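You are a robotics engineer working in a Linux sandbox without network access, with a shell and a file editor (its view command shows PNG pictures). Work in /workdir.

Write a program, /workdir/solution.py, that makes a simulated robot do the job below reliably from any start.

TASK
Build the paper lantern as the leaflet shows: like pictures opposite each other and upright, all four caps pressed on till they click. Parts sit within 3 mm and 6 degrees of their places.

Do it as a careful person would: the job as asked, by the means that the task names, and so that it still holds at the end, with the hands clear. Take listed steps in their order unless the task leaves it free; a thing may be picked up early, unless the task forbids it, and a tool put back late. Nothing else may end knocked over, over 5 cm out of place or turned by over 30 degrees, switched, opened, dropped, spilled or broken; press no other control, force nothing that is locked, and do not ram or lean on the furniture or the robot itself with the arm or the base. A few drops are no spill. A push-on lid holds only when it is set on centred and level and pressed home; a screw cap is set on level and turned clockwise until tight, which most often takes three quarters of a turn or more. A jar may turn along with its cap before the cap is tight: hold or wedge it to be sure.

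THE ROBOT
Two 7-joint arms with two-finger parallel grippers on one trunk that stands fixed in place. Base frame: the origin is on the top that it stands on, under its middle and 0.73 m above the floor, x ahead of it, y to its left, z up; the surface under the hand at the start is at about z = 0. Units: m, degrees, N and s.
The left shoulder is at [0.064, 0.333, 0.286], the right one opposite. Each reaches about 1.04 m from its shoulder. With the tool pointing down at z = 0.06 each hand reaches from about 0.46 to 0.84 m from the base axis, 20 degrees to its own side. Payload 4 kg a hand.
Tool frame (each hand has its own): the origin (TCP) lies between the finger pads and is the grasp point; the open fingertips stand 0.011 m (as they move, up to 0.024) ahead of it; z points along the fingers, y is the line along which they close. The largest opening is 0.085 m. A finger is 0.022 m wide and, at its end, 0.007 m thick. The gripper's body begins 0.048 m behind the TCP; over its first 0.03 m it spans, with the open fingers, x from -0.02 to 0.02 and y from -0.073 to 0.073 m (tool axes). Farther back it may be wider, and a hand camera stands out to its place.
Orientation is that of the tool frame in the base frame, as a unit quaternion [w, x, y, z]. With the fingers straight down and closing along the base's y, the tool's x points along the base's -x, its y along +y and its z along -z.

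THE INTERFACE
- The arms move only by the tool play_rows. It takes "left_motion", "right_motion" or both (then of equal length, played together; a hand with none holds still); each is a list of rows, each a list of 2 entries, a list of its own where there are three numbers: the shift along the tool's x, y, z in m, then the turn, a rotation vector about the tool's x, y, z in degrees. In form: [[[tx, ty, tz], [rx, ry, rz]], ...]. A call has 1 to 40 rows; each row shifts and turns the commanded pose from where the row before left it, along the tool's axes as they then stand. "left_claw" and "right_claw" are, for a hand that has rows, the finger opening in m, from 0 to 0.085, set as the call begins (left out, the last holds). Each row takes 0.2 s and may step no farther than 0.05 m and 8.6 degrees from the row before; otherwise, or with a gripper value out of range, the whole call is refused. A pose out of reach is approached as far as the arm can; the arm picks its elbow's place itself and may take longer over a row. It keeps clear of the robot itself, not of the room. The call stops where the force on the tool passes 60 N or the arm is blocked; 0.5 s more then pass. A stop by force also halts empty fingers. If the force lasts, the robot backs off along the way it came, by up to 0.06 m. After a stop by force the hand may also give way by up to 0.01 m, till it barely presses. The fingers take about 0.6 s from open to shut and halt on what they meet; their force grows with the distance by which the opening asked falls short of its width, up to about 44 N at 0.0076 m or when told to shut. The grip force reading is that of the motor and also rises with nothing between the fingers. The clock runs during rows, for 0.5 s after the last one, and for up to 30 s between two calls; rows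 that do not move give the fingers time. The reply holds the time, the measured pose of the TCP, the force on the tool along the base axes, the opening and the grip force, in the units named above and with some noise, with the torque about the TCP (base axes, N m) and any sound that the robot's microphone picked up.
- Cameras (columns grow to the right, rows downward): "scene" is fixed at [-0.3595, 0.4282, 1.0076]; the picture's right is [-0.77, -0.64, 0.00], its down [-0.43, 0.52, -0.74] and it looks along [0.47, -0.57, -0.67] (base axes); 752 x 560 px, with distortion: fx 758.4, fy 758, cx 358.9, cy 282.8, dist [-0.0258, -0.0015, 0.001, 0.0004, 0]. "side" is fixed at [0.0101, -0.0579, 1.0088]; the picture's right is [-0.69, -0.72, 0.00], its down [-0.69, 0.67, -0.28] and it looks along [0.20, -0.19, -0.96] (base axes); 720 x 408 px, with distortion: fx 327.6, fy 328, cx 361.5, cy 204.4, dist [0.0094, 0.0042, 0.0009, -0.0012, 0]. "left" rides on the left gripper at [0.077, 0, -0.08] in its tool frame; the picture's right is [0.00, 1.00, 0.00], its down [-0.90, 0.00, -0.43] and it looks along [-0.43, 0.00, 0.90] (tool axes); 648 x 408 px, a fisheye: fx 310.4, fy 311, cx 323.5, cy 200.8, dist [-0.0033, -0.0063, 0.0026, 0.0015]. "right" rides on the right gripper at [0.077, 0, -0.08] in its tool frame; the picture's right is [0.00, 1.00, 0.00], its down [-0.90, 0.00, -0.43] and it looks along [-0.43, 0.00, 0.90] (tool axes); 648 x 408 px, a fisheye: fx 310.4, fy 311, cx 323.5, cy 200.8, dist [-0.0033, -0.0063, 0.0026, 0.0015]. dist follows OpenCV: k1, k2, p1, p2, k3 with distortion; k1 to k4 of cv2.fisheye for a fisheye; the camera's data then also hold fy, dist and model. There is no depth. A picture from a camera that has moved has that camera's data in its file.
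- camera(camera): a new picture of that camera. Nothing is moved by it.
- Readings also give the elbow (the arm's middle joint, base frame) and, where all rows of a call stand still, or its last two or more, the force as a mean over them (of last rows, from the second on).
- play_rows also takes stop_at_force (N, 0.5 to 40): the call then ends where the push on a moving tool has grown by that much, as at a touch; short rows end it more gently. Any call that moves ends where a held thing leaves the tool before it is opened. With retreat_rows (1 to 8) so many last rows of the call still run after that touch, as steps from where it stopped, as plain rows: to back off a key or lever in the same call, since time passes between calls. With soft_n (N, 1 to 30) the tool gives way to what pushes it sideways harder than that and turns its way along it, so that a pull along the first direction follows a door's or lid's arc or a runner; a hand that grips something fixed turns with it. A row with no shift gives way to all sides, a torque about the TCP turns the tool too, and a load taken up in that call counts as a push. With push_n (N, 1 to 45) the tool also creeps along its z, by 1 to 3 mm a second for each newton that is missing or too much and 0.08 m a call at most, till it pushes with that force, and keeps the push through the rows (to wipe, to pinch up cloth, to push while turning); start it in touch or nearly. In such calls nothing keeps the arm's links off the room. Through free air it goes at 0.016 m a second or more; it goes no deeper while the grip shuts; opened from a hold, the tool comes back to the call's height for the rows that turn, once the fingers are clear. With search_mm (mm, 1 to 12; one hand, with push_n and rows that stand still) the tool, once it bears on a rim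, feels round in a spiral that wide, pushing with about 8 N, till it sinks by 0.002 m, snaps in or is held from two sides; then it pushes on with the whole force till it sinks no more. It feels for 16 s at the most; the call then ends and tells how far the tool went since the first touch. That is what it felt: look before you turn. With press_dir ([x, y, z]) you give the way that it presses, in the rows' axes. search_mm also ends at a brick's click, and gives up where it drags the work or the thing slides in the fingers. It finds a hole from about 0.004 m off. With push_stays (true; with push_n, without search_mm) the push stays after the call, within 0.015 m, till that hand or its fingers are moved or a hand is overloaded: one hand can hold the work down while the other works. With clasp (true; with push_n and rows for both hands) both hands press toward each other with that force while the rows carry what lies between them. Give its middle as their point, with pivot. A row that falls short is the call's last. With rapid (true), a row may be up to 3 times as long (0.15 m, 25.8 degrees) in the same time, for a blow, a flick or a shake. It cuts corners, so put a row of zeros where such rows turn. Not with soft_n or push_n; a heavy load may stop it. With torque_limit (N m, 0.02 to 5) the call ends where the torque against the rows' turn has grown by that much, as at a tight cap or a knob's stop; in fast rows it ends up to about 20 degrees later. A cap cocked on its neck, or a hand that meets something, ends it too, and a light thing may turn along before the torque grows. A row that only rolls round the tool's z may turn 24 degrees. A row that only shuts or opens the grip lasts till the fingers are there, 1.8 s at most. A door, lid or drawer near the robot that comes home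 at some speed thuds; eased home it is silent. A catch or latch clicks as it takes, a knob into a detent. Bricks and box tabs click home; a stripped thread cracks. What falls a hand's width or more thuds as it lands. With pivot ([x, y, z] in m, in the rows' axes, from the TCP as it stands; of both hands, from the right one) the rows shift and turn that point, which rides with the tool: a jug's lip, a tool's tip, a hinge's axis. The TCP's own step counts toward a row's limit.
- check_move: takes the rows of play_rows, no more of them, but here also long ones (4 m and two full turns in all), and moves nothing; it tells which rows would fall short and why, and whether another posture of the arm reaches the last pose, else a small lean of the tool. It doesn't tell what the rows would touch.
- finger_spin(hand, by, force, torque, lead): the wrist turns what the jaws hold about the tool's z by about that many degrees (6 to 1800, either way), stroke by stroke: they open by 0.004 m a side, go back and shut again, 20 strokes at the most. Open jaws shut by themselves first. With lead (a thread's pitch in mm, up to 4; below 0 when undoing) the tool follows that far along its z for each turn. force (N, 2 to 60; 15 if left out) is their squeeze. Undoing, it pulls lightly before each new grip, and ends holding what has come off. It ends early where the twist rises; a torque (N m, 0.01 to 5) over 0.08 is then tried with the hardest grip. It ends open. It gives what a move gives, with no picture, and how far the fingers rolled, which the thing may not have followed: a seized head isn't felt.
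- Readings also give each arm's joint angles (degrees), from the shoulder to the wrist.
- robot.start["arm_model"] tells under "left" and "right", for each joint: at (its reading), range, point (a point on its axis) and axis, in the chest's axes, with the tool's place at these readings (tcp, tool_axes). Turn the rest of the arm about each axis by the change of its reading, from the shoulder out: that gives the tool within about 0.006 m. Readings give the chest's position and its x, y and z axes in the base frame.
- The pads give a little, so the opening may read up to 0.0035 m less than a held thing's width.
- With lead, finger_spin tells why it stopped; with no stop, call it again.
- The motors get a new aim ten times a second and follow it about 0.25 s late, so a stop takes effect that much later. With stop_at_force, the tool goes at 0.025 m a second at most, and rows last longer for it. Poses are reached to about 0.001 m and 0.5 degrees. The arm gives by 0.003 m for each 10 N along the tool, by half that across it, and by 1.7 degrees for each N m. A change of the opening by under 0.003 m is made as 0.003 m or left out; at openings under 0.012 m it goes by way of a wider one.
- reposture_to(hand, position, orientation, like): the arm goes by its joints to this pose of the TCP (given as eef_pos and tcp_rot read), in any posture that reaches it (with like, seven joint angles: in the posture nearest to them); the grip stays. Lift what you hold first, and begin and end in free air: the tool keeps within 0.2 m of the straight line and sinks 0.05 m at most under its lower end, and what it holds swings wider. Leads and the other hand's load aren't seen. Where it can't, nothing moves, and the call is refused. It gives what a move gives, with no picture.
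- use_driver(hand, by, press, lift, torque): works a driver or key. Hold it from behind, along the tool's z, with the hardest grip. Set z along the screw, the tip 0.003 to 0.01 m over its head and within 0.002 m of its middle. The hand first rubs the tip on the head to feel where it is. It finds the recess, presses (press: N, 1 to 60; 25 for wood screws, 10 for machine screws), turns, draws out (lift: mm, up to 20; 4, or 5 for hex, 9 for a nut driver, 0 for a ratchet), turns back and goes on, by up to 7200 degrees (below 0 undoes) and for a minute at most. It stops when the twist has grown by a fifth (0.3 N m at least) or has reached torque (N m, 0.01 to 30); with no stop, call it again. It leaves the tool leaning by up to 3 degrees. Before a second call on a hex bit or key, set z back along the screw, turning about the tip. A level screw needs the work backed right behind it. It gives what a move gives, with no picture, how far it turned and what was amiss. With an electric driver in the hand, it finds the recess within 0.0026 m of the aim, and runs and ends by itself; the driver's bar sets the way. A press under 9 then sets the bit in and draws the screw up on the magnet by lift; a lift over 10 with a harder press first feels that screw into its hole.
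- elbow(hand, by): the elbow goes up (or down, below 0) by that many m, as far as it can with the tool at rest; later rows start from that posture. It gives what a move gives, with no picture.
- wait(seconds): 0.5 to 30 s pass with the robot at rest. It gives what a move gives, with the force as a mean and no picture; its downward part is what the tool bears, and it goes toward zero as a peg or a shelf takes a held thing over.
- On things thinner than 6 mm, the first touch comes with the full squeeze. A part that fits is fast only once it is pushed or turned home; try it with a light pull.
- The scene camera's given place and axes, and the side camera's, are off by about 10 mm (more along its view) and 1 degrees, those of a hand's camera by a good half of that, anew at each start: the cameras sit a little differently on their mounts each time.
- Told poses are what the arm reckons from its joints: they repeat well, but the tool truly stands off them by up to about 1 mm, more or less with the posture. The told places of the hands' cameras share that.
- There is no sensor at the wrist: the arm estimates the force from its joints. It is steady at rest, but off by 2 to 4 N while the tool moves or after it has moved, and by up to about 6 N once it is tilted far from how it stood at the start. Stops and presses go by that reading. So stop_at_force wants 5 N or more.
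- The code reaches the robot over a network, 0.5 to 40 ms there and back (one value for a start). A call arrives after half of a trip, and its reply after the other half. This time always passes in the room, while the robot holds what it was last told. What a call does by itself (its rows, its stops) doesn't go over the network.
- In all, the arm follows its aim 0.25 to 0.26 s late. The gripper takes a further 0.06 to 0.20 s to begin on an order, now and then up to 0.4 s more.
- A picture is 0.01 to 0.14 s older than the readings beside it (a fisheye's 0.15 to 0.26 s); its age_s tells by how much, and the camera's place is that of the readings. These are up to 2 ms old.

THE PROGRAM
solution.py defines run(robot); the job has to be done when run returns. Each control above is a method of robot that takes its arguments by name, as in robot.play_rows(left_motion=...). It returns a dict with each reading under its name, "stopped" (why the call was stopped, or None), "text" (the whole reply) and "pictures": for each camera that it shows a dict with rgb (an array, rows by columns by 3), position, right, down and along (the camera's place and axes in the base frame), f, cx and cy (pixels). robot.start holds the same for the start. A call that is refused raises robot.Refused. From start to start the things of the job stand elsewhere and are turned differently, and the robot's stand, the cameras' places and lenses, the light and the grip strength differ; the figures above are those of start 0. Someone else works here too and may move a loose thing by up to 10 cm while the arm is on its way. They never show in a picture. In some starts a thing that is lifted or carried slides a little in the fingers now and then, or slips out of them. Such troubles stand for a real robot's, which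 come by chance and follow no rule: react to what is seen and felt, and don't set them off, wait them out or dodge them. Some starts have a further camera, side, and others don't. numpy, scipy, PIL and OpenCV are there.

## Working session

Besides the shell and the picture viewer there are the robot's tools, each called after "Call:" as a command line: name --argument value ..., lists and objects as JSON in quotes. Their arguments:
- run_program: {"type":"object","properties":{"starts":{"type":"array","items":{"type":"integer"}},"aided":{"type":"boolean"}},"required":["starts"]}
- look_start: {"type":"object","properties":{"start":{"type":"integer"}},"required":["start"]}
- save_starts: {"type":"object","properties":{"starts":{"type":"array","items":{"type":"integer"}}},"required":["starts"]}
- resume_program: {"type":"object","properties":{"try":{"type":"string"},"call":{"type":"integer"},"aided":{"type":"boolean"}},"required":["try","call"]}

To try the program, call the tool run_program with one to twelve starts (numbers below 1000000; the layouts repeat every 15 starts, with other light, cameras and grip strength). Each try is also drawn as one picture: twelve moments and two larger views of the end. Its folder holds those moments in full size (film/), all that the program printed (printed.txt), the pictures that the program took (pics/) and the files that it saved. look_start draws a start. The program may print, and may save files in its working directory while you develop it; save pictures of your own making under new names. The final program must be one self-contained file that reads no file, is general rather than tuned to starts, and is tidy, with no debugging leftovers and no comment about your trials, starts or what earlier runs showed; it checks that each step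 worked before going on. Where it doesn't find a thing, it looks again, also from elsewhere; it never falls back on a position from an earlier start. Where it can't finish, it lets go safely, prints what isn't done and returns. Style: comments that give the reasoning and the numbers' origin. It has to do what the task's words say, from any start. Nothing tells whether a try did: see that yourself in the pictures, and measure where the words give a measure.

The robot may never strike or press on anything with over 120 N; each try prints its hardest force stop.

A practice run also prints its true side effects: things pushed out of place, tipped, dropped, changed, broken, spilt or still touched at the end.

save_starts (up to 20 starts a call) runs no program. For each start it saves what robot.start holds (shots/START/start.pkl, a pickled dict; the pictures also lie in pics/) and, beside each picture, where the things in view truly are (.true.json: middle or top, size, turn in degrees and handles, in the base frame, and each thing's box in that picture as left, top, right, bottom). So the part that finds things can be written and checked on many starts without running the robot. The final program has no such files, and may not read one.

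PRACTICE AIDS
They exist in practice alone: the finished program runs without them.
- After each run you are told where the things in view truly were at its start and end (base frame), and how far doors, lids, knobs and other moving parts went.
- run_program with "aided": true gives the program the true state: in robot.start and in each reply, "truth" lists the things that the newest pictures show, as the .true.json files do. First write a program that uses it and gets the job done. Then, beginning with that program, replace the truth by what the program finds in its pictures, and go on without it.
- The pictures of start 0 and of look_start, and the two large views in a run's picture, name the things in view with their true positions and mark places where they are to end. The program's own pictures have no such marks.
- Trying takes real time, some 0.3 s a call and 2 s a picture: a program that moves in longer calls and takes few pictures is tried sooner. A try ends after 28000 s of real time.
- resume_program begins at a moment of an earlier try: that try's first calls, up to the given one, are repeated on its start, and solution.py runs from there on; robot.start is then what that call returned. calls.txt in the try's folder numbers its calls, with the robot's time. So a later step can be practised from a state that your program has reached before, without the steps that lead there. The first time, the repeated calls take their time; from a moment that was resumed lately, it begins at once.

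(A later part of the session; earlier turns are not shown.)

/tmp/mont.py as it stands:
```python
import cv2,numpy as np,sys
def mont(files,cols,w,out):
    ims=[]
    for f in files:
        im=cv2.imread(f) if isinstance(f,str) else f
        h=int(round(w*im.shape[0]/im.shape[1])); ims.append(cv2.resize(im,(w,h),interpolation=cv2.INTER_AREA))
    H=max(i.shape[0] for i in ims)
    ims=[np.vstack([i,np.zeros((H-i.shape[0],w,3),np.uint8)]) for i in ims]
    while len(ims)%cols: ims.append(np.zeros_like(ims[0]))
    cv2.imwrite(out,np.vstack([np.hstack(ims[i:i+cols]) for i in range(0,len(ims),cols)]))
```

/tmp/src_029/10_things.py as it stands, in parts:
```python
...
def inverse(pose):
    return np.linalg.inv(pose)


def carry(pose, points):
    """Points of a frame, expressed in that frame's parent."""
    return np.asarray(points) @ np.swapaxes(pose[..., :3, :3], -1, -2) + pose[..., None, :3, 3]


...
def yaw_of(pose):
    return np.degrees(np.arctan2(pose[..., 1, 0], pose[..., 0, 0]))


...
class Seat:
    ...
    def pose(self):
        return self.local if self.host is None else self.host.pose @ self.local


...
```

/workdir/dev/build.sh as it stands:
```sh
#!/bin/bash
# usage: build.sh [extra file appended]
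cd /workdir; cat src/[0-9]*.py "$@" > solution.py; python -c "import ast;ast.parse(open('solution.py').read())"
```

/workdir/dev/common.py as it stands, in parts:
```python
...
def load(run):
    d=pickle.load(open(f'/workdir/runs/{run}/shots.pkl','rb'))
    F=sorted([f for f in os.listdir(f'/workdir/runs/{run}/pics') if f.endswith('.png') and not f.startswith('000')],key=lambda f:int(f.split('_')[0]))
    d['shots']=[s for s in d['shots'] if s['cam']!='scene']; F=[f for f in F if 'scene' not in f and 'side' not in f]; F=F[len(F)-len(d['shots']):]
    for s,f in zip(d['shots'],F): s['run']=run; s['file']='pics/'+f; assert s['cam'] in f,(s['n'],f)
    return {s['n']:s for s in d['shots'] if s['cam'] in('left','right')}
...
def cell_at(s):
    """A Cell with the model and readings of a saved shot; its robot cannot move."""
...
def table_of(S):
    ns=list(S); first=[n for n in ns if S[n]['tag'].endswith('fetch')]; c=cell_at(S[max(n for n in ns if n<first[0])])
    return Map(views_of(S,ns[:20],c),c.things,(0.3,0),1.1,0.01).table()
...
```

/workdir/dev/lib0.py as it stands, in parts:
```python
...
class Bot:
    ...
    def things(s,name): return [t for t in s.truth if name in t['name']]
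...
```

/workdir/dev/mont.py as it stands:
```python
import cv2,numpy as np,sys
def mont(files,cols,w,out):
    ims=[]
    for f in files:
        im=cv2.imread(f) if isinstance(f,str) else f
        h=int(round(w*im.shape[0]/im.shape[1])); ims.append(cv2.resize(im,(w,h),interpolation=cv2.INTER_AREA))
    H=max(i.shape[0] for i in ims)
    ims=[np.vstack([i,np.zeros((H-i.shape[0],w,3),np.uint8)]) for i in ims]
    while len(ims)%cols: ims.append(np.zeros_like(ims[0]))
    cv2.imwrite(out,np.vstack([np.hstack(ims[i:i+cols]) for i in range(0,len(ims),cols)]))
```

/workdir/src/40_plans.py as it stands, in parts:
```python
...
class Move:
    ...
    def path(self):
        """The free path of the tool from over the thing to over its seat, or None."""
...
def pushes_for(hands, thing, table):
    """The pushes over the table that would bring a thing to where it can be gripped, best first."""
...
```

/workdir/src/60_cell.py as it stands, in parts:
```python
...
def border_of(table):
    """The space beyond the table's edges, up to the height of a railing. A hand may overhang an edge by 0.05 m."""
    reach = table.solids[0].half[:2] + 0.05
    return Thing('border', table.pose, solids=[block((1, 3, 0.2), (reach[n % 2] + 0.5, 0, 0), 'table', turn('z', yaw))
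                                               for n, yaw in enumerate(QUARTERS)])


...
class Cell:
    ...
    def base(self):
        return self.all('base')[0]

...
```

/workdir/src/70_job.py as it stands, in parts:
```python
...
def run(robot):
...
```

```bash
cd /workdir; cat src/10_things.py src/20_arms.py; cat /tmp/c.py; cat dev/resume.py dev/trace.py dev/drop.py
```

```text
"""Builds the paper lantern: candle, four posts, toadstool panels, fir panels, crown, four caps.

The program keeps a model of the table: every thing is a few convex solids with a colour and a
pose. The hand cameras fill that model in, and correct it just before each grip and each fit.
Grips and paths are chosen by trying candidates against the model, every fit is made with a
guarded move, and every part is looked at again before the next one is fetched.

Units are m, degrees and N. A pose is a 4 x 4 matrix in the robot's base frame.
"""
import heapq
import itertools

import cv2
import numpy as np
from scipy.optimize import linear_sum_assignment
from scipy.spatial import ConvexHull
from scipy.spatial.transform import Rotation


class Trouble(Exception):
    """A step did not work; the text says what was seen or felt."""


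class OutOfReach(Trouble):
    """A move was not begun, as no path was found or the arm could not follow it."""


class Stuck(Exception):
    """The job cannot be finished; the text says why."""


# ------------------------------------------------------------------------------------------ poses

def shift(x=0.0, y=0.0, z=0.0):
    pose = np.eye(4)
    pose[:3, 3] = x, y, z
    return pose


def turn(axis, degrees):
    """Rotation about 'x', 'y' or 'z'; an array of angles gives a stack of poses."""
    angle = np.radians(degrees)
    pose = np.tile(np.eye(4), np.shape(angle) + (1, 1))
    i, j = {'x': (1, 2), 'y': (2, 0), 'z': (0, 1)}[axis]
    pose[..., i, i] = pose[..., j, j] = np.cos(angle)
    pose[..., j, i] = np.sin(angle)
    pose[..., i, j] = -np.sin(angle)
    return pose


def nudge(step):
    """Pose from a shift and a rotation vector in radians."""
    pose = shift(*step[:3])
    pose[:3, :3] = Rotation.from_rotvec(step[3:6]).as_matrix()
    return pose


def step_between(start, end):
    """Shift and rotation vector (radians), in the axes of start, that lead to end."""
    pose = inverse(start) @ end
    return np.r_[pose[:3, 3], Rotation.from_matrix(pose[:3, :3]).as_rotvec()]


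def on_table(x, y, yaw=0.0, z=0.0):
    return shift(x, y, z) @ turn('z', yaw)


def inverse(pose):
    return np.linalg.inv(pose)


def carry(pose, points):
    """Points of a frame, expressed in that frame's parent."""
    return np.asarray(points) @ np.swapaxes(pose[..., :3, :3], -1, -2) + pose[..., None, :3, 3]


def place_of(pose):
    return pose[..., :3, 3]


def yaw_of(pose):
    return np.degrees(np.arctan2(pose[..., 1, 0], pose[..., 0, 0]))


def lean_of(tool):
    """Degrees between the fingers and straight down."""
    return np.degrees(np.arccos(np.clip(-tool[..., 2, 2], -1, 1)))


def apart(first, second):
    """Distance and angle between two poses."""
    step = step_between(first, second)
    return length(step[:3]), np.degrees(length(step[3:]))


def near(first, second, distance, angle):
    return np.less(apart(first, second), (distance, angle)).all()


def wrap(degrees, period=360.0):
    return (degrees + period / 2) % period - period / 2


def length(vectors):
    return np.linalg.norm(vectors, axis=-1)


def unit(vectors):
    return vectors / (length(vectors)[..., None] + 1e-12)


def flattened(turned):
    """A rotation matrix, turned the least so that one of its axes stands upright."""
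    axis = turned[:, np.abs(turned[2]).argmax()]
    axis = axis * np.sign(axis[2])
    return Rotation.from_rotvec(unit(np.cross(axis, (0, 0, 1))) * np.arccos(min(1, axis[2]))).as_matrix() @ turned


DOWN = np.diag([-1.0, 1.0, -1.0, 1.0])      # fingers down, closing along y
QUARTERS = (0, 90, 180, 270)


# ----------------------------------------------------------------------------------------- things

class Solid:
    """A convex piece of a thing: corners and faces for the cameras, a bounding box for paths."""

    def __init__(self, points, colour, frame=np.eye(4), round_=False, mark=False):
        low, high = points.min(0), points.max(0)
        self.frame, self.half = frame @ shift(*(low + high) / 2), (high - low) / 2
        self.points = carry(frame, points)
        self.faces = np.unique(ConvexHull(self.points).equations.round(7), axis=0)
        self.colour, self.round = colour, round_
        self.mark = mark        # a mark is the mouth of a hole: seen, but in nobody's way

    def holds(self, points):
        return (points @ self.faces[:, :3].T + self.faces[:, 3] < 0).all(-1)


def block(size, at, colour, frame=np.eye(4), mark=False):
    """A box that stands on the point at."""
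    corners = np.array(list(itertools.product((-0.5, 0.5), (-0.5, 0.5), (0, 1)))) * size
    return Solid(corners, colour, frame @ shift(*at), mark=mark)


def lathe(profile, at, colour, mark=False):
    """A round solid from (radius, height) pairs."""
    angles = np.radians(np.arange(0, 360, 15))
    rings = [np.c_[r * np.cos(angles), r * np.sin(angles), np.full(len(angles), z)] for r, z in profile]
    return Solid(np.vstack(rings), colour, shift(*at), round_=True, mark=mark)


# The kit's sizes were measured in close pictures and by touch. A thing's origin is the middle of
# its foot, z is up as it stands in the lantern.
CORNER = 0.058          # sockets, posts, panels and crown holes lie this far from the middle
BASE_TOP = 0.026
TENON = 0.014           # a post's square foot, which sinks into the socket
SHOULDER = 0.145        # of a post, over its foot; the pin stands on it
PIN = 0.024
PANEL_HEIGHT = 0.130
CROWN_THICK = 0.012
CAP_HEIGHT = 0.022
RECESS = 0.010          # the candle sinks this far into the base
CROWN_SEAT = BASE_TOP - TENON + SHOULDER
CORNERS = [(x * CORNER, y * CORNER) for x, y in ((-1, -1), (1, -1), (1, 1), (-1, 1))]
FILM = 0.0002           # thickness given to a mark

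SHAPES = {
    'base': [block((0.156, 0.156, BASE_TOP), (0, 0, 0), 'brown')]
    + [block((0.0124, 0.0124, FILM), (x, y, BASE_TOP), 'hole', mark=True) for x, y in CORNERS],
    'candle': [lathe([(0.020, 0), (0.020, 0.050)], (0, 0, 0), 'white'),
               lathe([(0.003, 0), (0.005, 0.008), (0.001, 0.022)], (0, 0, 0.050), 'flame')],
    'post': [block((0.020, 0.020, SHOULDER - TENON), (0, 0, TENON), 'wood'),
             block((0.012, 0.012, TENON), (0, 0, 0), 'wood'),
             lathe([(0.004, 0), (0.004, 0.019), (0.002, PIN)], (0, 0, SHOULDER), 'wood')],
    'panel': [block((0.104, 0.0054, PANEL_HEIGHT), (0, 0, 0), 'wood')],
    'crown': [block((0.152, 0.030, CROWN_THICK), (0, 0.061, 0), 'brown', turn('z', a)) for a in QUARTERS]
    + [lathe([(0.00475, 0), (0.00475, FILM)], (x, y, CROWN_THICK), 'hole', mark=True) for x, y in CORNERS],
    'cap': [lathe([(0.011, 0), (0.011, 0.013), (0.0095, 0.0175), (0.006, 0.0207), (0.001, CAP_HEIGHT)],
                  (0, 0, 0), 'brown'),
            lathe([(0.004, 0), (0.004, FILM)], (0, 0, -FILM / 4), 'hole', mark=True)],
    'post rack': [block((0.200, 0.052, 0.024), (0, 0, 0), 'orange')],
    'panel rack': [block((0.132, 0.180, 0.028), (0, 0, 0), 'orange')],
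    'paper box': [block((0.215, 0.155, 0.025), (0, 0, 0), 'white')],
    'leaflet': [block((0.420, 0.004, 0.300), (0, 0, 0), 'white', shift(0, -0.0945, 0.004) @ turn('x', -30)),
                block((0.420, 0.193, 0.004), (0, 0, 0), 'white')]
    + [block((0.004, 0.100, 0.170), (x, 0.040, 0), 'white') for x in (-0.13, 0.13)],
}

# For each host and kind of part: where the parts stand in it, and how far they slide down into it.
# A post's grooves face its own +x and +y, and so its two neighbours in the lantern.
SEATS = {
    'post rack': {'post': ([shift(x, 0, 0.010) for x in (-0.075, -0.025, 0.025, 0.075)], TENON)},
    'panel rack': {'panel': ([shift(0, y, 0.006) for y in (-0.0675, -0.0225, 0.0225, 0.0675)], 0.022)},
    'base': {
        'candle': ([shift(z=BASE_TOP - RECESS)], RECESS),
        'post': ([turn('z', a) @ shift(-CORNER, -CORNER, BASE_TOP - TENON) for a in QUARTERS], TENON),
        'panel': ([turn('z', a) @ shift(0, -CORNER, BASE_TOP) for a in QUARTERS], CROWN_SEAT - BASE_TOP),
        'crown': ([shift(z=CROWN_SEAT)], PIN),
        'cap': ([shift(x, y, CROWN_SEAT + CROWN_THICK) for x, y in CORNERS], PIN - CROWN_THICK),
    },
}
PERIODS = {'leaflet': 360, 'panel rack': 180, 'post rack': 180, 'base': 90, 'crown': 90, 'paper box': 180}


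class Seat:
    """A place for a part: in the lantern, in a rack or, with no host, on the table."""

    def __init__(self, host, local, entry):
        self.host, self.local = host, local
        self.entry = entry      # how far the part slides down into it

    @property
    def pose(self):
        return self.local if self.host is None else self.host.pose @ self.local


class Thing:
    def __init__(self, kind, pose, seat=None, solids=None):
        self.kind, self.pose, self.seat, self.solids = kind, pose, seat, solids or SHAPES[kind]
        self.radius = max(length(solid.points).max() for solid in self.solids)
        self.picture = None     # of a panel: 'toadstool' or 'fir'
        self.built_in = False   # seen to sit right in the lantern
        self.strayed = False    # has fallen or been moved, and may lie anyhow
        self.seats = {part: [Seat(self, place, entry) for place in places]
                      for part, (places, entry) in SEATS.get(kind, {}).items()}

    @property
    def host(self):
        return self.seat and self.seat.host

    @property
    def place(self):
        return place_of(self.pose)

    @property
    def middle(self):
        points = carry(self.pose, np.vstack([solid.points for solid in self.solids]))
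        return (points.min(0) + points.max(0)) / 2

    @property
    def lowest(self):
        return min(carry(self.pose, solid.points)[:, 2].min() for solid in self.solids)

    def laid_flat(self, pose):
        """The pose nearest to this one in which it rests on the table."""
        corners = np.vstack([solid.points for solid in self.solids])
        middle, flat = (corners.min(0) + corners.max(0)) / 2, np.eye(4)
        flat[:3, :3] = flattened(pose[:3, :3])
        flat = shift(*carry(pose, [middle])[0]) @ flat @ shift(*-middle)
        return shift(z=-carry(flat, corners)[:, 2].min()) @ flat

    @property
    def tone(self):
        """Things of one tone cannot be told from each other by colour."""
        return 'pale' if self.solids[0].colour in ('wood', 'white') else self.solids[0].colour

    @property
    def shades(self):
        """The colours that its pixels may have."""
        own = {solid.colour for solid in self.solids} | {'hole'}
        return tuple(sorted(own | {'white', 'toadstool', 'fir'} if self.kind == 'panel' else own))

    def core(self, count=80):
        """Points spread through its body, in its own frame."""
        corners = np.vstack([solid.points for solid in self.solids])
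        points = np.random.default_rng(0).uniform(corners.min(0), corners.max(0), (4 * count, 3))
        return points[np.any([solid.holds(points) for solid in self.solids], 0)][:count]

    def skin(self, spacing=0.016):
        """Points on the edges of its solids' boxes, in its own frame, to test a path with."""
        points = []
        for solid in self.solids:
            if not solid.mark:
                axes = [np.linspace(-h, h, int(np.ceil(2 * h / spacing)) + 1) for h in solid.half]
                grid = np.array(list(itertools.product(*axes)))
                points.append(carry(solid.frame, grid[np.isclose(np.abs(grid), solid.half).sum(1) >= 2]))
        return np.vstack(points)


def move_group(group, pose):
    """Moves things together, so that the first comes to a pose."""
    move = pose @ inverse(group[0].pose)
    for thing in group:
        thing.pose = move @ thing.pose


# ------------------------------------------------------------------------------ arms and free room

def fingertips(opening):
    """How far the fingertips stand ahead of the TCP: they swing on links 57 mm long."""
    return np.sqrt(0.05715 ** 2 - (opening / 2 - 0.0049) ** 2) - 0.032


def hand_balls(opening):
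    """The hand and wrist as balls (x, y, z, radius) in the tool frame, drawn round their outline."""
    tip, gap, balls = fingertips(opening), opening / 2, []
    for side in (-1, 1):
        balls += [(x, side * (gap + 0.004), tip - 0.004, 0.004) for x in (-0.008, 0, 0.008)]
        balls += [(x, side * (gap + 0.007), tip - back, 0.007)
                  for x in (-0.005, 0.005) for back in (0.013, 0.024, 0.035)]
        balls += [(x, side * (gap + out), tip - 0.05, 0.011) for x in (-0.007, 0.007) for out in (0.009, 0.022)]
        balls += [(0, side * (0.039 + 0.55 * gap), tip - 0.072, 0.016),
                  (0, side * (0.052 + 0.2 * gap), -0.075, 0.016)]
    balls += [(0, y, z, 0.021) for y in (-0.022, 0, 0.022) for z in (-0.069, -0.092)]       # palm
    balls += [(0, 0, z, 0.043) for z in (-0.128, -0.165, -0.2, -0.24, -0.28)]               # body and wrist
    balls += [(0.083, 0, -0.1, 0.022), (0.055, 0, -0.118, 0.012)]                           # camera
    balls += [(-0.043, 0, -0.104, 0.025)]                                                   # box opposite
    balls += [(0.058, y, -0.157, 0.022) for y in (-0.03, 0, 0.03)]                          # wrist module
    return np.array(balls)


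def gap_to_rod(points, start, end, radius):
    """Distance of points (..., n, 3) from a rod with round ends (..., 3)."""
    start, along = start[..., None, :], (end - start)[..., None, :]
    share = np.clip(((points - start) * along).sum(-1) / (along ** 2).sum(-1), 0, 1)
    return length(points - start - share[..., None] * along) - radius


def gaps_to(things, points, radii, far=0.04, table=True):
    """Distance of balls from the things and the table; exact up to far."""
    flat, radii = points.reshape(-1, 3), np.broadcast_to(radii, points.shape[:-1]).ravel()
    low = np.flatnonzero(flat[:, 2] - radii < 0.3 + far)
    gaps = flat[:, 2] - radii if table else np.full(len(flat), far)
    for thing in things:
        near = low[length(flat[low] - thing.place) < thing.radius + radii[low] + far]
        for solid in thing.solids if len(near) else ():
            if not solid.mark:
                local = np.abs(carry(inverse(thing.pose @ solid.frame), flat[near]))
                if solid.round:
                    local[:, 0], local[:, 1] = np.hypot(local[:, 0], local[:, 1]), -1
                out = local - solid.half
                gap = length(np.maximum(out, 0)) + np.minimum(out.max(1), 0) - radii[near]
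                gaps[near] = np.minimum(gaps[near], gap)
    return gaps.reshape(points.shape[:-1])


class Arm:
    """Shoulder, elbow and wrist of one arm. Angles count about +z and +y of the upright arm."""

    THICK = 0.055       # radius that takes in the links and their joint housings

    def __init__(self, model, chest):
        points, axes = np.array(model['point']) + chest, np.array(model['axis'])
        self.shoulder = np.array([points[0, 0], points[0, 1], points[1, 2]])
        self.foot = self.shoulder * (1, 1, 0)
        links = np.diff([self.foot, points[1], points[3], points[5], np.array(model['tcp']) + chest], axis=0)
< truncated lines 348-422 >
...hether each is within reach and clear by margin."""
        q = self.arm.solve(poses)
        good = self.arm.slack(q) > 0
        if good.any():
            good[good] = self.clearance(q[good], tool_balls) > margin
        return good

    def route(self, start, end, tool_balls, load, margin=0.015):
        """A free path between two sets of joint angles, as legs of tool poses, or None.

        Legs are straight in joint space, which keeps them within the limits and bends them round
        the arm's own foot. Where an end lies closer to something than margin, the margin grows
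        from there along the way.
        """
        arm, ends = self.arm, np.array([start, end])
        at_ends = np.minimum(self.clearance(ends, tool_balls), margin) - 0.001
        end_places = place_of(arm.chain(ends)[2])

        def free(q):
            away = length(place_of(arm.chain(q)[2])[:, None] - end_places) + 0.002 * np.abs(q[:, 6:] - ends[:, 6])
            return self.clearance(q, tool_balls) > np.minimum(margin, (at_ends + 0.15 * away).min(1))

        ways = itertools.chain(self.low_ways(start, end, tool_balls) if load else (),
                               self.detours(start, end), self.rambles(start, end, free))
        for stops in self.round_lantern(ways) if load and load.kind == 'cap' else ways:
            legs = [self.leg(a, b) for a, b in zip(stops, stops[1:])]
            q = np.vstack(legs)
            if free(q[::4]).all() and free(q).all():
                return [arm.chain(leg)[2] for leg in legs]
        return None

    def moved(self, q, by):
        """The posture with the tool shifted."""
        via = self.arm.solve(shift(*by) @ self.arm.chain(q)[2])
        via[6] = q[6] + wrap(via[6] - q[6])
        return via

    def lifted(self, q, height, out=0):
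        """The posture with the tool at another height, and farther from the shoulder by out."""
        place = place_of(self.arm.chain(q)[2])
        return self.moved(q, unit((place - self.arm.shoulder) * (1, 1, 0)) * out + (0, 0, height - place[2]))

    def low_ways(self, start, end, tool_balls):
        """A load that has to go up goes along first and rises last, so that it does not fall far if it falls."""
        low, high = self.arm.chain([start, end])[2][:, 2, 3]
        for share, lift in itertools.product((0.8, 0.65, 0.5, 0.35), (0.025, 0.05)) if high > low + 0.1 else ():
            vias = np.array([self.lifted(start + share * (end - start), height) for height in (low + lift, high)])
            if (self.arm.slack(vias) > 0).all() and self.clearance(vias.mean(0), tool_balls) > 0.03:
                yield start, self.lifted(start, low + lift), *vias, end

    def round_lantern(self, ways):
        """A cap that fell into the lantern could not be got out, so a path over it is first tried bent round it."""
        middle = next(thing.place for thing in self.things if thing.kind == 'base')
        for stops in ways:
            for number in range(1, len(stops)):
                q = self.leg(stops[number - 1], stops[number])
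                off = (place_of(self.arm.chain(q)[2]) - middle) * (1, 1, 0)
                q, off = q[length(off).argmin()], off[length(off).argmin()]
                for out in (0.09, -0.09) if length(off) < 0.055 else ():
                    via = self.moved(q, out * unit(off) - off + (0, 0, 0.02))
                    if self.arm.slack(via) > 0:
                        yield *stops[:number], via, *stops[number:]
            yield stops

    def detours(self, start, end):
        """Plain paths as lists of stops: straight first, then lifted and bent outward more and more."""
        arm = self.arm

        def lifted(q, height, out=0):
            return self.lifted(q, max(height, arm.chain(q)[2][2, 3]), out)

        yield start, end
        for height in np.arange(min(arm.chain(q)[2][2, 3] for q in (start, end)), 0.56, 0.035):
            first, last = lifted(start, height), lifted(end, height)
            choices = [[first], [last], [first, last]]
            for out in (0, 0.08, -0.08, 0.16, -0.16):
                half = lifted((start + end) / 2, height, out)
                choices += [[half], [first, half, last]]
            yield from ([start, *vias, end] for vias in choices if all(arm.slack(via) > 0 for via in vias))

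    def rambles(self, start, end, free):
        """A path for tight places: trees grow from both ends toward chance postures until they meet."""
        chance, weights = np.random.default_rng(0), np.array([1, 1, 0, 1, 0.5, 0.5, 0.2])
        trees = [[[start]], [[end]]]            # each branch lists its stops from the root on

        def grow(tree, aim):
            branch = min(tree, key=lambda stops: length((stops[-1] - aim) * weights))
            leg = self.leg(branch[-1], aim)
            reached = np.argmin(np.r_[free(leg[1:]), False])
            tree += [branch + [leg[n]] for n in {reached // 2, reached} if n]
            return branch + [leg[reached]], reached == len(leg) - 1

        for count in range(400):
            aim = start + (end - start) * chance.uniform() + chance.normal(0, 1, 7) * (20, 0, 0, 0, 10, 0, 25)
            aim[1], aim[3] = chance.uniform(-25, 55), 144 - abs(chance.normal(0, 40))
            aim[5] = 180 - aim[1] - aim[3] + chance.normal(10, 25)      # fingers roughly down
            if self.arm.slack(aim) > 0:
                one = grow(trees[count % 2], aim)[0]
                other, met = grow(trees[1 - count % 2], one[-1])
                if met:
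                    stops, short = (one + other[::-1] if count % 2 == 0 else other + one[::-1]), [0]
                    while short[-1] < len(stops) - 1:
                        short.append(next((n for n in range(len(stops) - 1, short[-1], -1)
                                           if free(self.leg(stops[short[-1]], stops[n])).all()), short[-1] + 1))
                    yield [stops[n] for n in short]

    def leg(self, start, end):
        """Joint angles from start to end, about 15 mm or 5 degrees of the tool apart."""
        tool = self.arm.chain(np.linspace(start, end, 5))[2]
        count = max(length(np.diff(place_of(tool), axis=0)).sum() / 0.015, np.abs(end - start).max() / 5)
        return np.linspace(start, end, int(count) + 2)


import sys; sys.path.insert(0,'/workdir/dev')
from common import *
for r in ('030_start60','030_start1002'):
    S=load(r); c=cell_at(S[max(S)]); t=c.things[-1]; t.strayed=True; c.table=table_of(S); c.border=[border_of(c.table)]
    print(r,t.kind,t.middle,'table',c.table.place,yaw_of(c.table.pose),c.table.solids[0].half)
    t0=time.time(); P=pushes_for(c.hands,t,c.table); print(time.time()-t0,len(P))
    for p in P[:10]:
        t0=time.time(); W=[ways_to_push(h,t,p) for h in c.hands]; print(p,[len(w) for w in W],[(place_of(w[0][1]),lean_of(w[0][1]).round()) for w in W if len(w)],round(time.time()-t0,1))


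# ===== development: go on from a saved model =====
def restored(robot, run, n):
    shots = _pk.load(open('/workdir/runs/%s/shots.pkl' % run, 'rb'))['shots']
    s = [x for x in shots if x['n'] <= n and x['cam'] != 'scene'][-1]
    start = dict(_pk.load(open('/workdir/shots/0/start.pkl', 'rb'))); start.update(robot.start); robot.start = start
    c = Cell(robot); c.readings = robot.last = robot.wait(seconds=0.5); T = []
    for k, p, pic, host in s['things']: t = Thing(k, p.copy()); t.picture = pic; T.append(t)
    c.things = T
    for t, x in zip(T, s['things']):
        if x[3] is not None: t.seat = Seat(T[x[3]], inverse(T[x[3]].pose) @ t.pose, 0.014); t.seat = c.seat_of(t) or t.seat
        t.strayed = t.pose[2, 2] < 0.95
    for h, m in zip(c.hands, s['mounts']): h.mount = m.copy(); h.doubt = 0.003
    g = np.array([(x, y) for x in np.arange(0.1, 0.6, 0.02) for y in np.arange(-0.6, 0.6, 0.02)]); c.spots = g[np.argsort(length(g - (0.4, 0)))]
    return c
def _truth(name, far=0.02):
    return [(x['centre'], x['yaw'], x['tilt']) for x in _LOG['spy'].r.camera(camera='scene').get('truth') if name in x['name'] and x['tilt'] > 3]


# ===== development tracing =====
import pickle as _pk, time as _tm, sys as _sys
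np.set_printoptions(precision=3, suppress=True, linewidth=220)
_LOG = {'shots': [], 'truth': None, 't0': _tm.time(), 'log': open('log.txt', 'w')}
def _wrap(cls, name, after):
    f = getattr(cls, name)
    def g(*a, **k):
        r = f(*a, **k); after(r, *a, **k); return r
    setattr(cls, name, g)
class _Spy:
    def __init__(s, r): s.r = r; s.start = r.start; s.Refused = r.Refused; s.n = 0; s.last = r.start
    def __getattr__(s, name):
        def f(**k):
            s.n += 1
            try: r = getattr(s.r, name)(**k)
            except s.r.Refused as e: print('  REFUSED', name, e); raise
            if r.get('truth'): _LOG['truth'] = r['truth']
            if name == 'camera':
                d = dict(r['pictures'][k['camera']]); cell = _LOG.get('cell')
                d.update(cam=k['camera'], truth=r.get('truth'), n=s.n, state={a: b for a, b in s.last.items() if a not in ('pictures', 'truth', 'text')},
                         tag='/'.join(_sys._getframe(i).f_code.co_name for i in (3, 4)),
                         things=[(t.kind, t.pose.copy(), t.picture, cell.things.index(t.host) if t.host in cell.things else None) for t in cell.things], mounts=[h.mount.copy() for h in cell.hands],
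                         held=[None if h.held is None else cell.things.index(h.held) for h in cell.hands])
                d.pop('rgb'); d['file'] = 'pics/%03d_%s.png' % (s.n, k['camera']); _LOG['shots'].append(d)
            elif name == 'check_move':
                if 'every row is in reach' not in r['text']: print('  [%d] CHECK' % s.n, r['text'][:420].replace('\n', ' | '), 'joints', s.last[list(k)[0].split('_')[0] + '_joint angles'])
            else:
                s.last = r
                h = k.get('hand') or list(k)[0].split('_')[0]
                if h in ('left', 'right'):
                    rows = k.get(h + '_motion') or []; tot = np.sum([x[0] for x in rows], 0) * 1e3 if rows else ''
                    T = next(x for x in _LOG['cell'].hands if x.side == h); _LOG['cell'].readings = r
                    print(s.n, '%.1f' % r['time_s'], h[0], '<'.join(_sys._getframe(i).f_code.co_name for i in range(3, 8) if _sys._getframe(i).f_code.co_name[0] != '<' and _sys._getframe(i).f_code.co_name != 'play'), len(rows), np.round(tot, 1) if rows else '', k.get(h + '_claw', ''), '->', r[h + '_eef_pos'], 'lean %.1f yaw %.1f' % (lean_of(T.tool), yaw_of(T.tool)),
                          'F', r[h + '_contact_force'], 'op', r[h + '_opening'], r[h + '_grasp_force'], 'q', np.round(r[h + '_joint angles']).astype(int).tolist(), r['stopped'] or '', file=_LOG['log'])
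                ex = [l[:110] for l in r['text'].split('\n') if not l.startswith(('left_', 'right_', 'chest', 'time_s', 'stopped', 'head pan')) and 'joints allow a turn' not in l]
                if r['stopped'] or ex:
                    h = k.get('hand') or list(k)[0].split('_')[0]
                    print('  [%d] t=%.1f %s' % (s.n, r['time_s'], name), (r['stopped'] or '')[:60], ex, r[h + '_eef_pos'], 'F', r[h + '_contact_force'], r[h + '_opening'], r[h + '_grasp_force'])
            return r
        return f
_wrap(Cell, '__init__', lambda r, s, robot: _LOG.update(cell=s))
_NAMES = {'base': 'base', 'candle': 'candle', 'post': 'grooved', 'panel': ' panel', 'crown': 'crown', 'cap': 'cap', 'leaflet': 'leaflet', 'panel rack': 'panel rack'}
def _vs(t):
    L = [x for x in _LOG['truth'] or [] if _NAMES.get(t.kind, '?') in x['name']]
    if not L: return ''
    x = min(L, key=lambda x: length(np.array(x['centre']) - t.middle))
    per = {'base': 90, 'crown': 90, 'post': 360, 'leaflet': 360, 'cap': 1, 'candle': 1}.get(t.kind, 180)
    return 'err %s %.1f t%s %s' % (((t.middle - x['centre']) * 1e3).round(1), wrap(yaw_of(t.pose) - x['yaw'], per), x['tilt'], x['name'].split()[0] if t.kind == 'panel' else '')
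_best_fit = best_fit
def best_fit(views, group, things, ways, *a, **k):
    old = group[0].middle, group[0].pose
    r = _best_fit(views, group, things, ways, *a, **k)
    who = _sys._getframe(1).f_code.co_name
    if who in ('verify', 'try_at'):
        f = _sys._getframe(2)
        while f.f_code.co_name[0] == '<': f = f.f_back
        who = f.f_code.co_name
    print('    [%d] %s %s(%d) %.2f by %s %.1f %s' % (_LOG['spy'].n, who, group[0].kind, len(group), r, ((group[0].middle - old[0]) * 1e3).round(1), apart(old[1], group[0].pose)[1], _vs(group[0])))
    return r
_choose = Builder.choose
def _chosen(*a, **k):
    t = _tm.process_time(); m = _choose(*a, **k)
    if m: print('MOVE [%d] t=%.0f %s %s %s to %s cost %.0f lean %.0f/%.0f cpu %.1f' % (_LOG['spy'].n, _LOG['spy'].last['time_s'], m.hand.side, m.thing.kind, m.thing.place, m.seat.host.kind if m.seat.host else place_of(m.goal), m.cost, lean_of(m.thing.pose @ m.grip), lean_of(m.goal @ m.grip), _tm.process_time() - t))
    return m
Builder.choose = _chosen
def _after_cal(r, s, views):
    for h in s.hands: m = step_between(np.eye(4), h.mount); print('  mount', h.side, m[:3] * 1e3, np.degrees(m[3:]))
_wrap(Cell, 'calibrate', _after_cal)
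_run = run
def run(robot):
    _LOG['spy'] = _Spy(robot)
    try: _run(_LOG['spy'])
    finally:
        _LOG['log'].close(); _pk.dump(dict(shots=_LOG['shots'], truth=_LOG['truth']), open('shots.pkl', 'wb'))
        for x in _LOG['spy'].r.camera(camera='scene').get('truth') or []:
            print('END', x['name'], x['centre'], x['yaw'], x['tilt'])
        print('real time %.0f s, cpu %.0f s' % (_tm.time() - _LOG['t0'], _tm.process_time())); print(' ' * 3000)


# ===== development: let parts fall on purpose =====
import zlib as _zl
_DROP = {'rng': None, 'count': 0}
_play = Hand.play
def _dropping(self, rows, opening=None, **guards):
    if _DROP['rng'] is None:
        _DROP['rng'] = np.random.default_rng(_zl.crc32(str(self.cell.robot.start['left_joint angles']).encode() + self.cell.robot.start['pictures']['scene']['rgb'].tobytes()[:5000]))
    names = [_sys._getframe(i).f_code.co_name for i in (1, 2, 3)]
    if self.held is not None and names == ['travel', 'go', 'deliver'] and not self.held.strayed and _DROP['count'] < _MOST:
        kind = self.held.kind
        if _DROP['rng'].uniform() < _CHANCE.get(kind, 0):
            k = int(_DROP['rng'].uniform(0.05, 0.9) * len(rows)); _DROP['count'] += 1
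            _play(self, rows[:k]) if k else None
            print('NOTE dropping', kind, 'at', place_of(self.tool), 'call', _LOG['spy'].n)
            try: return _play(self, rows[k:k + 3] + [STILL] * 2, HANDLING[kind].width + 0.008)
            finally:
                _LOG['spy'].r.wait(seconds=2)
                print('NOTE lies', [(x['centre'], x['tilt']) for x in _LOG['spy'].r.camera(camera='scene').get('truth') or [] if _NAMES[kind] in x['name'] and 'rack' not in x['name'] and not any(length(t.middle - x['centre']) < 0.008 for t in self.cell.all(kind))])
    return _play(self, rows, opening, **guards)
Hand.play = _dropping
```

```bash
cd /workdir; sed -n 55,135p src/20_arms.py; sed -n 38,180p src/60_cell.py
```

```text
    def __init__(self, model, chest):
        points, axes = np.array(model['point']) + chest, np.array(model['axis'])
        self.shoulder = np.array([points[0, 0], points[0, 1], points[1, 2]])
        self.foot = self.shoulder * (1, 1, 0)
        links = np.diff([self.foot, points[1], points[3], points[5], np.array(model['tcp']) + chest], axis=0)
        self.upper, self.fore, self.hand = length(links[1:])
        self.signs = np.ones(7)
        self.signs[::2] = np.sign((axes[::2] * links).sum(1))
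        self.low, self.high = np.array(model['range']).T

    def chain(self, q):
        """Elbow, wrist and tool pose for rows of joint angles."""
        q = np.asarray(q, float).T
        elbow = shift(*self.shoulder) @ turn('z', q[0]) @ turn('y', q[1]) @ turn('z', q[2]) @ shift(z=self.upper)
        wrist = elbow @ turn('y', q[3]) @ turn('z', q[4]) @ shift(z=self.fore)
        tool = wrist @ turn('y', q[5]) @ turn('z', q[6] + 180) @ shift(z=self.hand)
        return place_of(elbow), place_of(wrist), tool

    def solve(self, tool):
        """Joint angles with the elbow straight up; out of reach, the elbow comes out stretched."""
        x, y, z = np.moveaxis(place_of(tool) - self.hand * tool[..., :3, 2] - self.shoulder, -1, 0)
        span = x * x + y * y + z * z - self.upper ** 2 - self.fore ** 2
        bend = np.arccos(np.clip(span / (2 * self.upper * self.fore), -1, 1))
        lean = (np.arctan2(np.hypot(x, y), z)
                - np.arctan2(self.fore * np.sin(bend), self.upper + self.fore * np.cos(bend)))
        swing = np.arctan2(y, x)
        m = turn('y', -np.degrees(lean + bend)) @ turn('z', -np.degrees(swing)) @ tool @ turn('z', 180)
        return np.degrees(np.stack([swing, lean, 0 * lean, bend, np.arctan2(m[..., 1, 2], m[..., 0, 2]),
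                                    np.arccos(np.clip(m[..., 2, 2], -1, 1)),
                                    np.arctan2(m[..., 2, 1], -m[..., 2, 0])], -1))

    def slack(self, q):
        """Degrees left to the nearest limit, after a reserve for the arm's own choice of elbow.

        A stretched elbow or wrist counts as a limit too: rows do not get through there.
        """
        low = np.maximum(self.low + (10, 5, 0, 0, 0, 0, 12), (-180, -180, -180, 15, -100, 15, -180))
        high = np.minimum(self.high - (10, 5, 0, 3, 0, 3, 12), (180, 180, 180, 180, 100, 180, 180))
        return np.minimum(q - low, high - q).min(-1)

    def balls(self, q, tool_balls):
        """Centres (..., n, 3) and radii of hand, wrist, forearm and upper arm, in that order."""
        elbow, wrist, tool = self.chain(q)
        links = [wrist + (elbow - wrist) * t for t in np.linspace(0, 1, 6)]
        links += [elbow + (self.shoulder - elbow) * t for t in np.linspace(0, 1, 9)[1:-1]]
        return (np.concatenate([carry(tool, tool_balls[:, :3]), np.stack(links, -2)], -2),
                np.r_[tool_balls[:, 3], np.full(len(links), self.THICK)])


class Room:
    """What one arm has to keep clear of: the table, the things on it, the mast and both arms."""

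    MAST = [(np.array([0, 0, 0.0]), np.array([0, 0, 0.05]), 0.055),           # clamp between the arms
            (np.array([0, 0, 0.08]), np.array([-0.22, 0, 1.0]), 0.03)]        # the mast leans back
    ROBOT_GAP = 0.01        # the arm's own guard wants more room than its outline takes

    def __init__(self, arm, things, other_arm, other_q):
        self.arm, self.things = arm, things
        elbow, wrist, tool = other_arm.chain(other_q)
        self.rods = self.MAST + [(other_arm.foot, other_arm.shoulder, Arm.THICK),
                                 (other_arm.shoulder, elbow, Arm.THICK), (elbow, wrist, Arm.THICK),
                                 (wrist, place_of(tool) - 0.05 * tool[:3, 2], 0.09)]

    def clearance(self, q, tool_balls):
        """Least distance of the arm from anything, for rows of joint angles.

        Parts far from the fingertips are known less well, so they are taken up to 8 mm larger.
        """
        arm, n = self.arm, len(tool_balls)
        points, radii = arm.balls(q.reshape(-1, 7), tool_balls)
        radii = radii + np.clip(0.25 * (radii - 0.008), 0, 0.008)
        gap = gaps_to(self.things, points, radii).min(-1)
        for start, end, radius in self.rods:
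            gap = np.minimum(gap, (gap_to_rod(points, start, end, radius + self.ROBOT_GAP) - radii).min(-1))
        own = gap_to_rod(points[:, :n], arm.foot, arm.shoulder, 0.048)
        own = np.minimum(own, gap_to_rod(points[:, :n], arm.shoulder, points[:, n + 5], Arm.THICK))
        return np.minimum(gap, (own - radii[:n]).min(-1)).reshape(q.shape[:-1])

    def allows(self, poses, tool_balls, margin):
        """For a stack of tool poses: whether each is within reach and clear by margin."""
            weights[number] += weight
    return sums / np.maximum(weights, 1e-9), weights


def picture_on(views, panel, things):
    """Which picture a panel shows, or None if too little of it is in sight."""
    paper = np.array([(x, 0, z) for x in np.linspace(-0.036, 0.036, 13) for z in np.linspace(0.03, 0.115, 15)])
    counts = {'toadstool': 0.0, 'fir': 0.0}
    for view in views:
        toward = unit(carry(inverse(panel.pose), [view.eye])[0] - (0, 0, 0.07))
        points = carry(panel.pose, paper + (0, 0.0025 * np.sign(toward[1]), 0))
        pixels = view.pixels(points[view.sees(points, things)])[None]
        if abs(toward[1]) > 0.15 and pixels.size:
            for name in counts:
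                counts[name] += sample(view.colour(name), pixels).sum()
    best = max(counts, key=counts.get)
    return best if counts[best] > 6 and counts[best] > 0.8 * sum(counts.values()) else None


class Cell:
    """The robot and what it knows of the table."""

    def __init__(self, robot):
        self.robot, self.readings = robot, robot.start
        self.hands = [Hand(self, side) for side in ('left', 'right')]
        self.things = []
        self.lost = []          # groups of things that are not where they were
        self.fences = {}        # round lost hosts, which are in the way still
        self.doubted = None     # a place that has to be looked at before going on
        self.table = None
        self.border = []        # round the table: what stands beyond it is not known
        self.spots = []         # places of the table that were seen bare
        self.clicks = 0         # how many have been heard

    def call(self, control, **arguments):
        try:
            self.readings = getattr(self.robot, control)(**arguments)
        except self.robot.Refused as refusal:
            raise OutOfReach(f'{control} was refused: {refusal}') from None
        self.clicks += any(line.startswith('heard') and ('snap' in line or 'click' in line)
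                           for line in self.readings['text'].splitlines())
        return self.readings

    def all(self, kind):
        return [thing for thing in self.things if thing.kind == kind]

    @property
    def base(self):
        return self.all('base')[0]

    def family(self, host):
        """A thing and the parts that stand in it."""
        return [host] + [thing for thing in self.things if thing.host is host]

    def lose(self, thing):
        """Takes a thing, with what stands in it, out of the model until it is found again."""
        group, thing.seat, thing.strayed = self.family(thing), None, True
        self.things = [other for other in self.things if other not in group]
        self.lost.append(group)
        if thing.seats:         # it may have been moved by 0.1 m
            top = max(carry(member.pose, member.skin())[:, 2].max() for member in group)
            drum = lathe([(thing.radius + 0.1, 0), (thing.radius + 0.1, top)], (0, 0, 0), 'table')
            self.fences[thing] = Thing('fence', thing.pose, solids=[drum])

    def seat_of(self, part):
        """The seat that a part stands in; where it stands askew, one that only tells how far to lift it."""
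        for seat in (seat for host in self.things for seat in host.seats.get(part.kind, ())):
            x, y, z = part.place - place_of(seat.pose)
            if np.hypot(x, y) < 0.015 and stands_in(part, seat):
                return seat
            if np.hypot(x, y) < 0.008 and -0.005 < z < seat.entry and part.pose[2, 2] > 0.9:
                return Seat(seat.host, inverse(seat.host.pose) @ part.pose, seat.entry)
        return None

    def take_seat(self, part):
        """Notes what a part stands in. A seat in the lantern has so little play that it gives the pose."""
        part.seat = self.seat_of(part)
        if part.seat in self.base.seats.get(part.kind, ()):
            part.pose = min(part.seat.pose @ twins_of(part), key=lambda pose: apart(pose, part.pose)[1])

    def has_room(self, thing):
        """Whether a thing can be where it is thought to be: in a seat, or for the most part outside of all others."""
        inside = [solid.holds(carry(inverse(other.pose) @ thing.pose, thing.core()))
                  for other, solid in pieces_of(self.things) if other is not thing]
        return not inside or np.any(inside, 0).mean() < 0.2 or self.seat_of(thing) is not None

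    def stands_out(self, views, group):
        """Whether a find has room and an outline of its own; else it may be a piece of something of its colour."""
        things = [thing for thing in self.things if thing not in group] + group
        return self.has_room(group[0]) and sum(len(outline(view, group, things)[0]) for view in views) > 4 * FEW

    def spare_seats(self, part):
        """Where a part can be set down outside the lantern: in its rack, or on the table."""
        others, handling = [thing for thing in self.things if thing is not part], HANDLING[part.kind]
        for rack in self.all(part.kind + ' rack'):
            for seat in rack.seats[part.kind]:
                if all(length(thing.place - place_of(seat.pose)) > 0.01 for thing in self.things):
                    yield from (Seat(rack, seat.local @ turn('z', yaw), seat.entry)
                                for yaw in (QUARTERS if part.kind == 'post' else [0]))
        for rest in handling.rests:
            rest = max(rest @ turn('z', QUARTERS), key=lambda pose: pose[2, :3] @ part.pose[2, :3])
            rest = shift(z=rest[2, 3]) @ part.laid_flat(rest)
            rest[:2, 3] -= carry(rest, part.core()).mean(0)[:2]
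            skin, taken = carry(rest, part.skin(0.03)), []
            for spot in self.spots:
                if len(taken) < 8 and all(length(spot - other) > 0.1 for other in taken):
                    poses = [on_table(*spot, yaw) for yaw in (range(0, 360, 45) if rest[2, 2] < 0.5 else [0])]
                    poses = [pose for pose in poses if gaps_to(others, carry(pose, skin), 0, table=False).min() > 0.03]
                    taken += [spot] * bool(poses)
                    yield from (Seat(None, pose @ rest, 0.004) for pose in poses)

    def look_round(self, place, distance, bearings, slant=40):
        """Pictures of a place from several sides, by the free hand that has it best within reach."""
        hands = sorted(self.hands, key=lambda hand: abs(length((place - hand.arm.foot)[:2]) - 0.42)
                       + (hand.held is not None))
        views = (next(filter(None, (hand.view_of(place, distance, slant, bearing) for hand in hands)), None)
                 for bearing in bearings)
        return list(filter(None, views))

    # ------------------------------------------------------------------------------ first look

    def sweep(self, radius, swings):
        """Overhead pictures round the foot of each arm; the long side of a picture lies outward."""
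        views = []
        for hand in self.hands:
            for swing in swings:
                try:
                    hand.go(shift(*hand.arm.foot) @ turn('z', swing * hand.outward) @ shift(radius, 0, 0.43)
                            @ turn('z', 90) @ DOWN @ turn('y', 20), FULLY_OPEN if hand.held is None else None)
                except OutOfReach:
                    continue
                views.append(hand.steady_look())
        return [view for view in views if view.useful]

    def search(self, kind, count, views, rough=False):
        """Adds up to count things of a kind to the model: the likeliest whose outlines are there.

        In a rough search the cameras are too far off for outlines, so colour alone counts.
        """
        found, cell = [], 0.012 if kind == 'leaflet' or rough else 0.006 if kind in PERIODS else 0.004
        for pose, score in Map(views, self.things, (0.3, 0), 0.9, cell).candidates(modelled(kind), 2 * count + 1):
            group = modelled(kind, pose)
            if rough:
```

```bash
cd /workdir; dev/build.sh; cat > /tmp/c2.py <<'E'
import sys; sys.path.insert(0,'/workdir/dev')
from common import *
import cProfile,pstats
for r in ('030_start60',):
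    S=load(r); c=cell_at(S[max(S)]); t=c.things[-1]; t.strayed=True; c.table=table_of(S); c.border=[border_of(c.table)]
    print(r,t.kind,t.middle,t.pose[:3,2],'base',c.base.place,yaw_of(c.base.pose), 'in base', carry(inverse(c.base.pose),[t.middle]))
    for x in c.things: print(x.kind,x.middle)
    print([h.arm.foot for h in c.hands])
    cProfile.run('P=pushes_for(c.hands,t,c.table)','/tmp/prof'); pstats.Stats('/tmp/prof').sort_stats('cumtime').print_stats(10)
E
OPENBLAS_NUM_THREADS=1 python /tmp/c2.py | cut -c1-170
```

```text
030_start60 cap [ 0.174 -0.182  0.011] [-0.887 -0.461 -0.   ] base [ 0.272 -0.189  0.   ] 24.62957058584443 in base [[-0.086  0.047  0.011]]
leaflet [ 0.529 -0.309  0.132]
panel rack [0.276 0.029 0.014]
panel [ 0.247 -0.136  0.091]
panel [ 0.324 -0.164  0.091]
panel [ 0.219 -0.213  0.091]
panel [ 0.296 -0.241  0.091]
post rack [ 0.321 -0.469  0.012]
post [ 0.3   -0.112  0.096]
post [ 0.348 -0.217  0.096]
post [ 0.195 -0.16   0.096]
post [ 0.243 -0.265  0.096]
base [ 0.272 -0.189  0.013]
crown [ 0.272 -0.189  0.163]
paper box [ 0.553 -0.779  0.013]
candle [ 0.272 -0.189  0.052]
cap [ 0.243 -0.265  0.18 ]
cap [ 0.195 -0.16   0.18 ]
cap [ 0.3   -0.112  0.18 ]
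cap [ 0.174 -0.182  0.011]
[array([0.06, 0.33, 0.  ]), array([ 0.06, -0.33,  0.  ])]
Sat Dec 26 07:35:56 2026    /tmp/prof

         11510600 function calls (11510598 primitive calls) in 42.239 seconds

   Ordered by: cumulative time
   List reduced from 166 to 10 due to restriction <10>

   ncalls  tottime  percall  cumtime  percall filename:lineno(function)
        1    0.000    0.000   42.239   42.239 {built-in method builtins.exec}
        1    0.000    0.000   42.239   42.239 <string>:1(<module>)
        1    0.005    0.005   42.239   42.239 /workdir/solution.py:1195(pushes_for)
       24    0.000    0.000   41.935    1.747 {built-in method builtins.sum}
       72    0.001    0.000   41.935    0.582 /workdir/solution.py:1204(<genexpr>)
       48    0.011    0.000   41.934    0.874 /workdir/solution.py:1112(usable_grips)
       48    3.326    0.069   20.939    0.436 /workdir/solution.py:1040(grips)
       48    0.006    0.000   20.290    0.423 /workdir/solution.py:421(allows)
       48    0.082    0.002   20.164    0.420 /workdir/solution.py:406(clearance)
      144    6.913    0.048   17.131    0.119 /workdir/solution.py:320(gaps_to)
```

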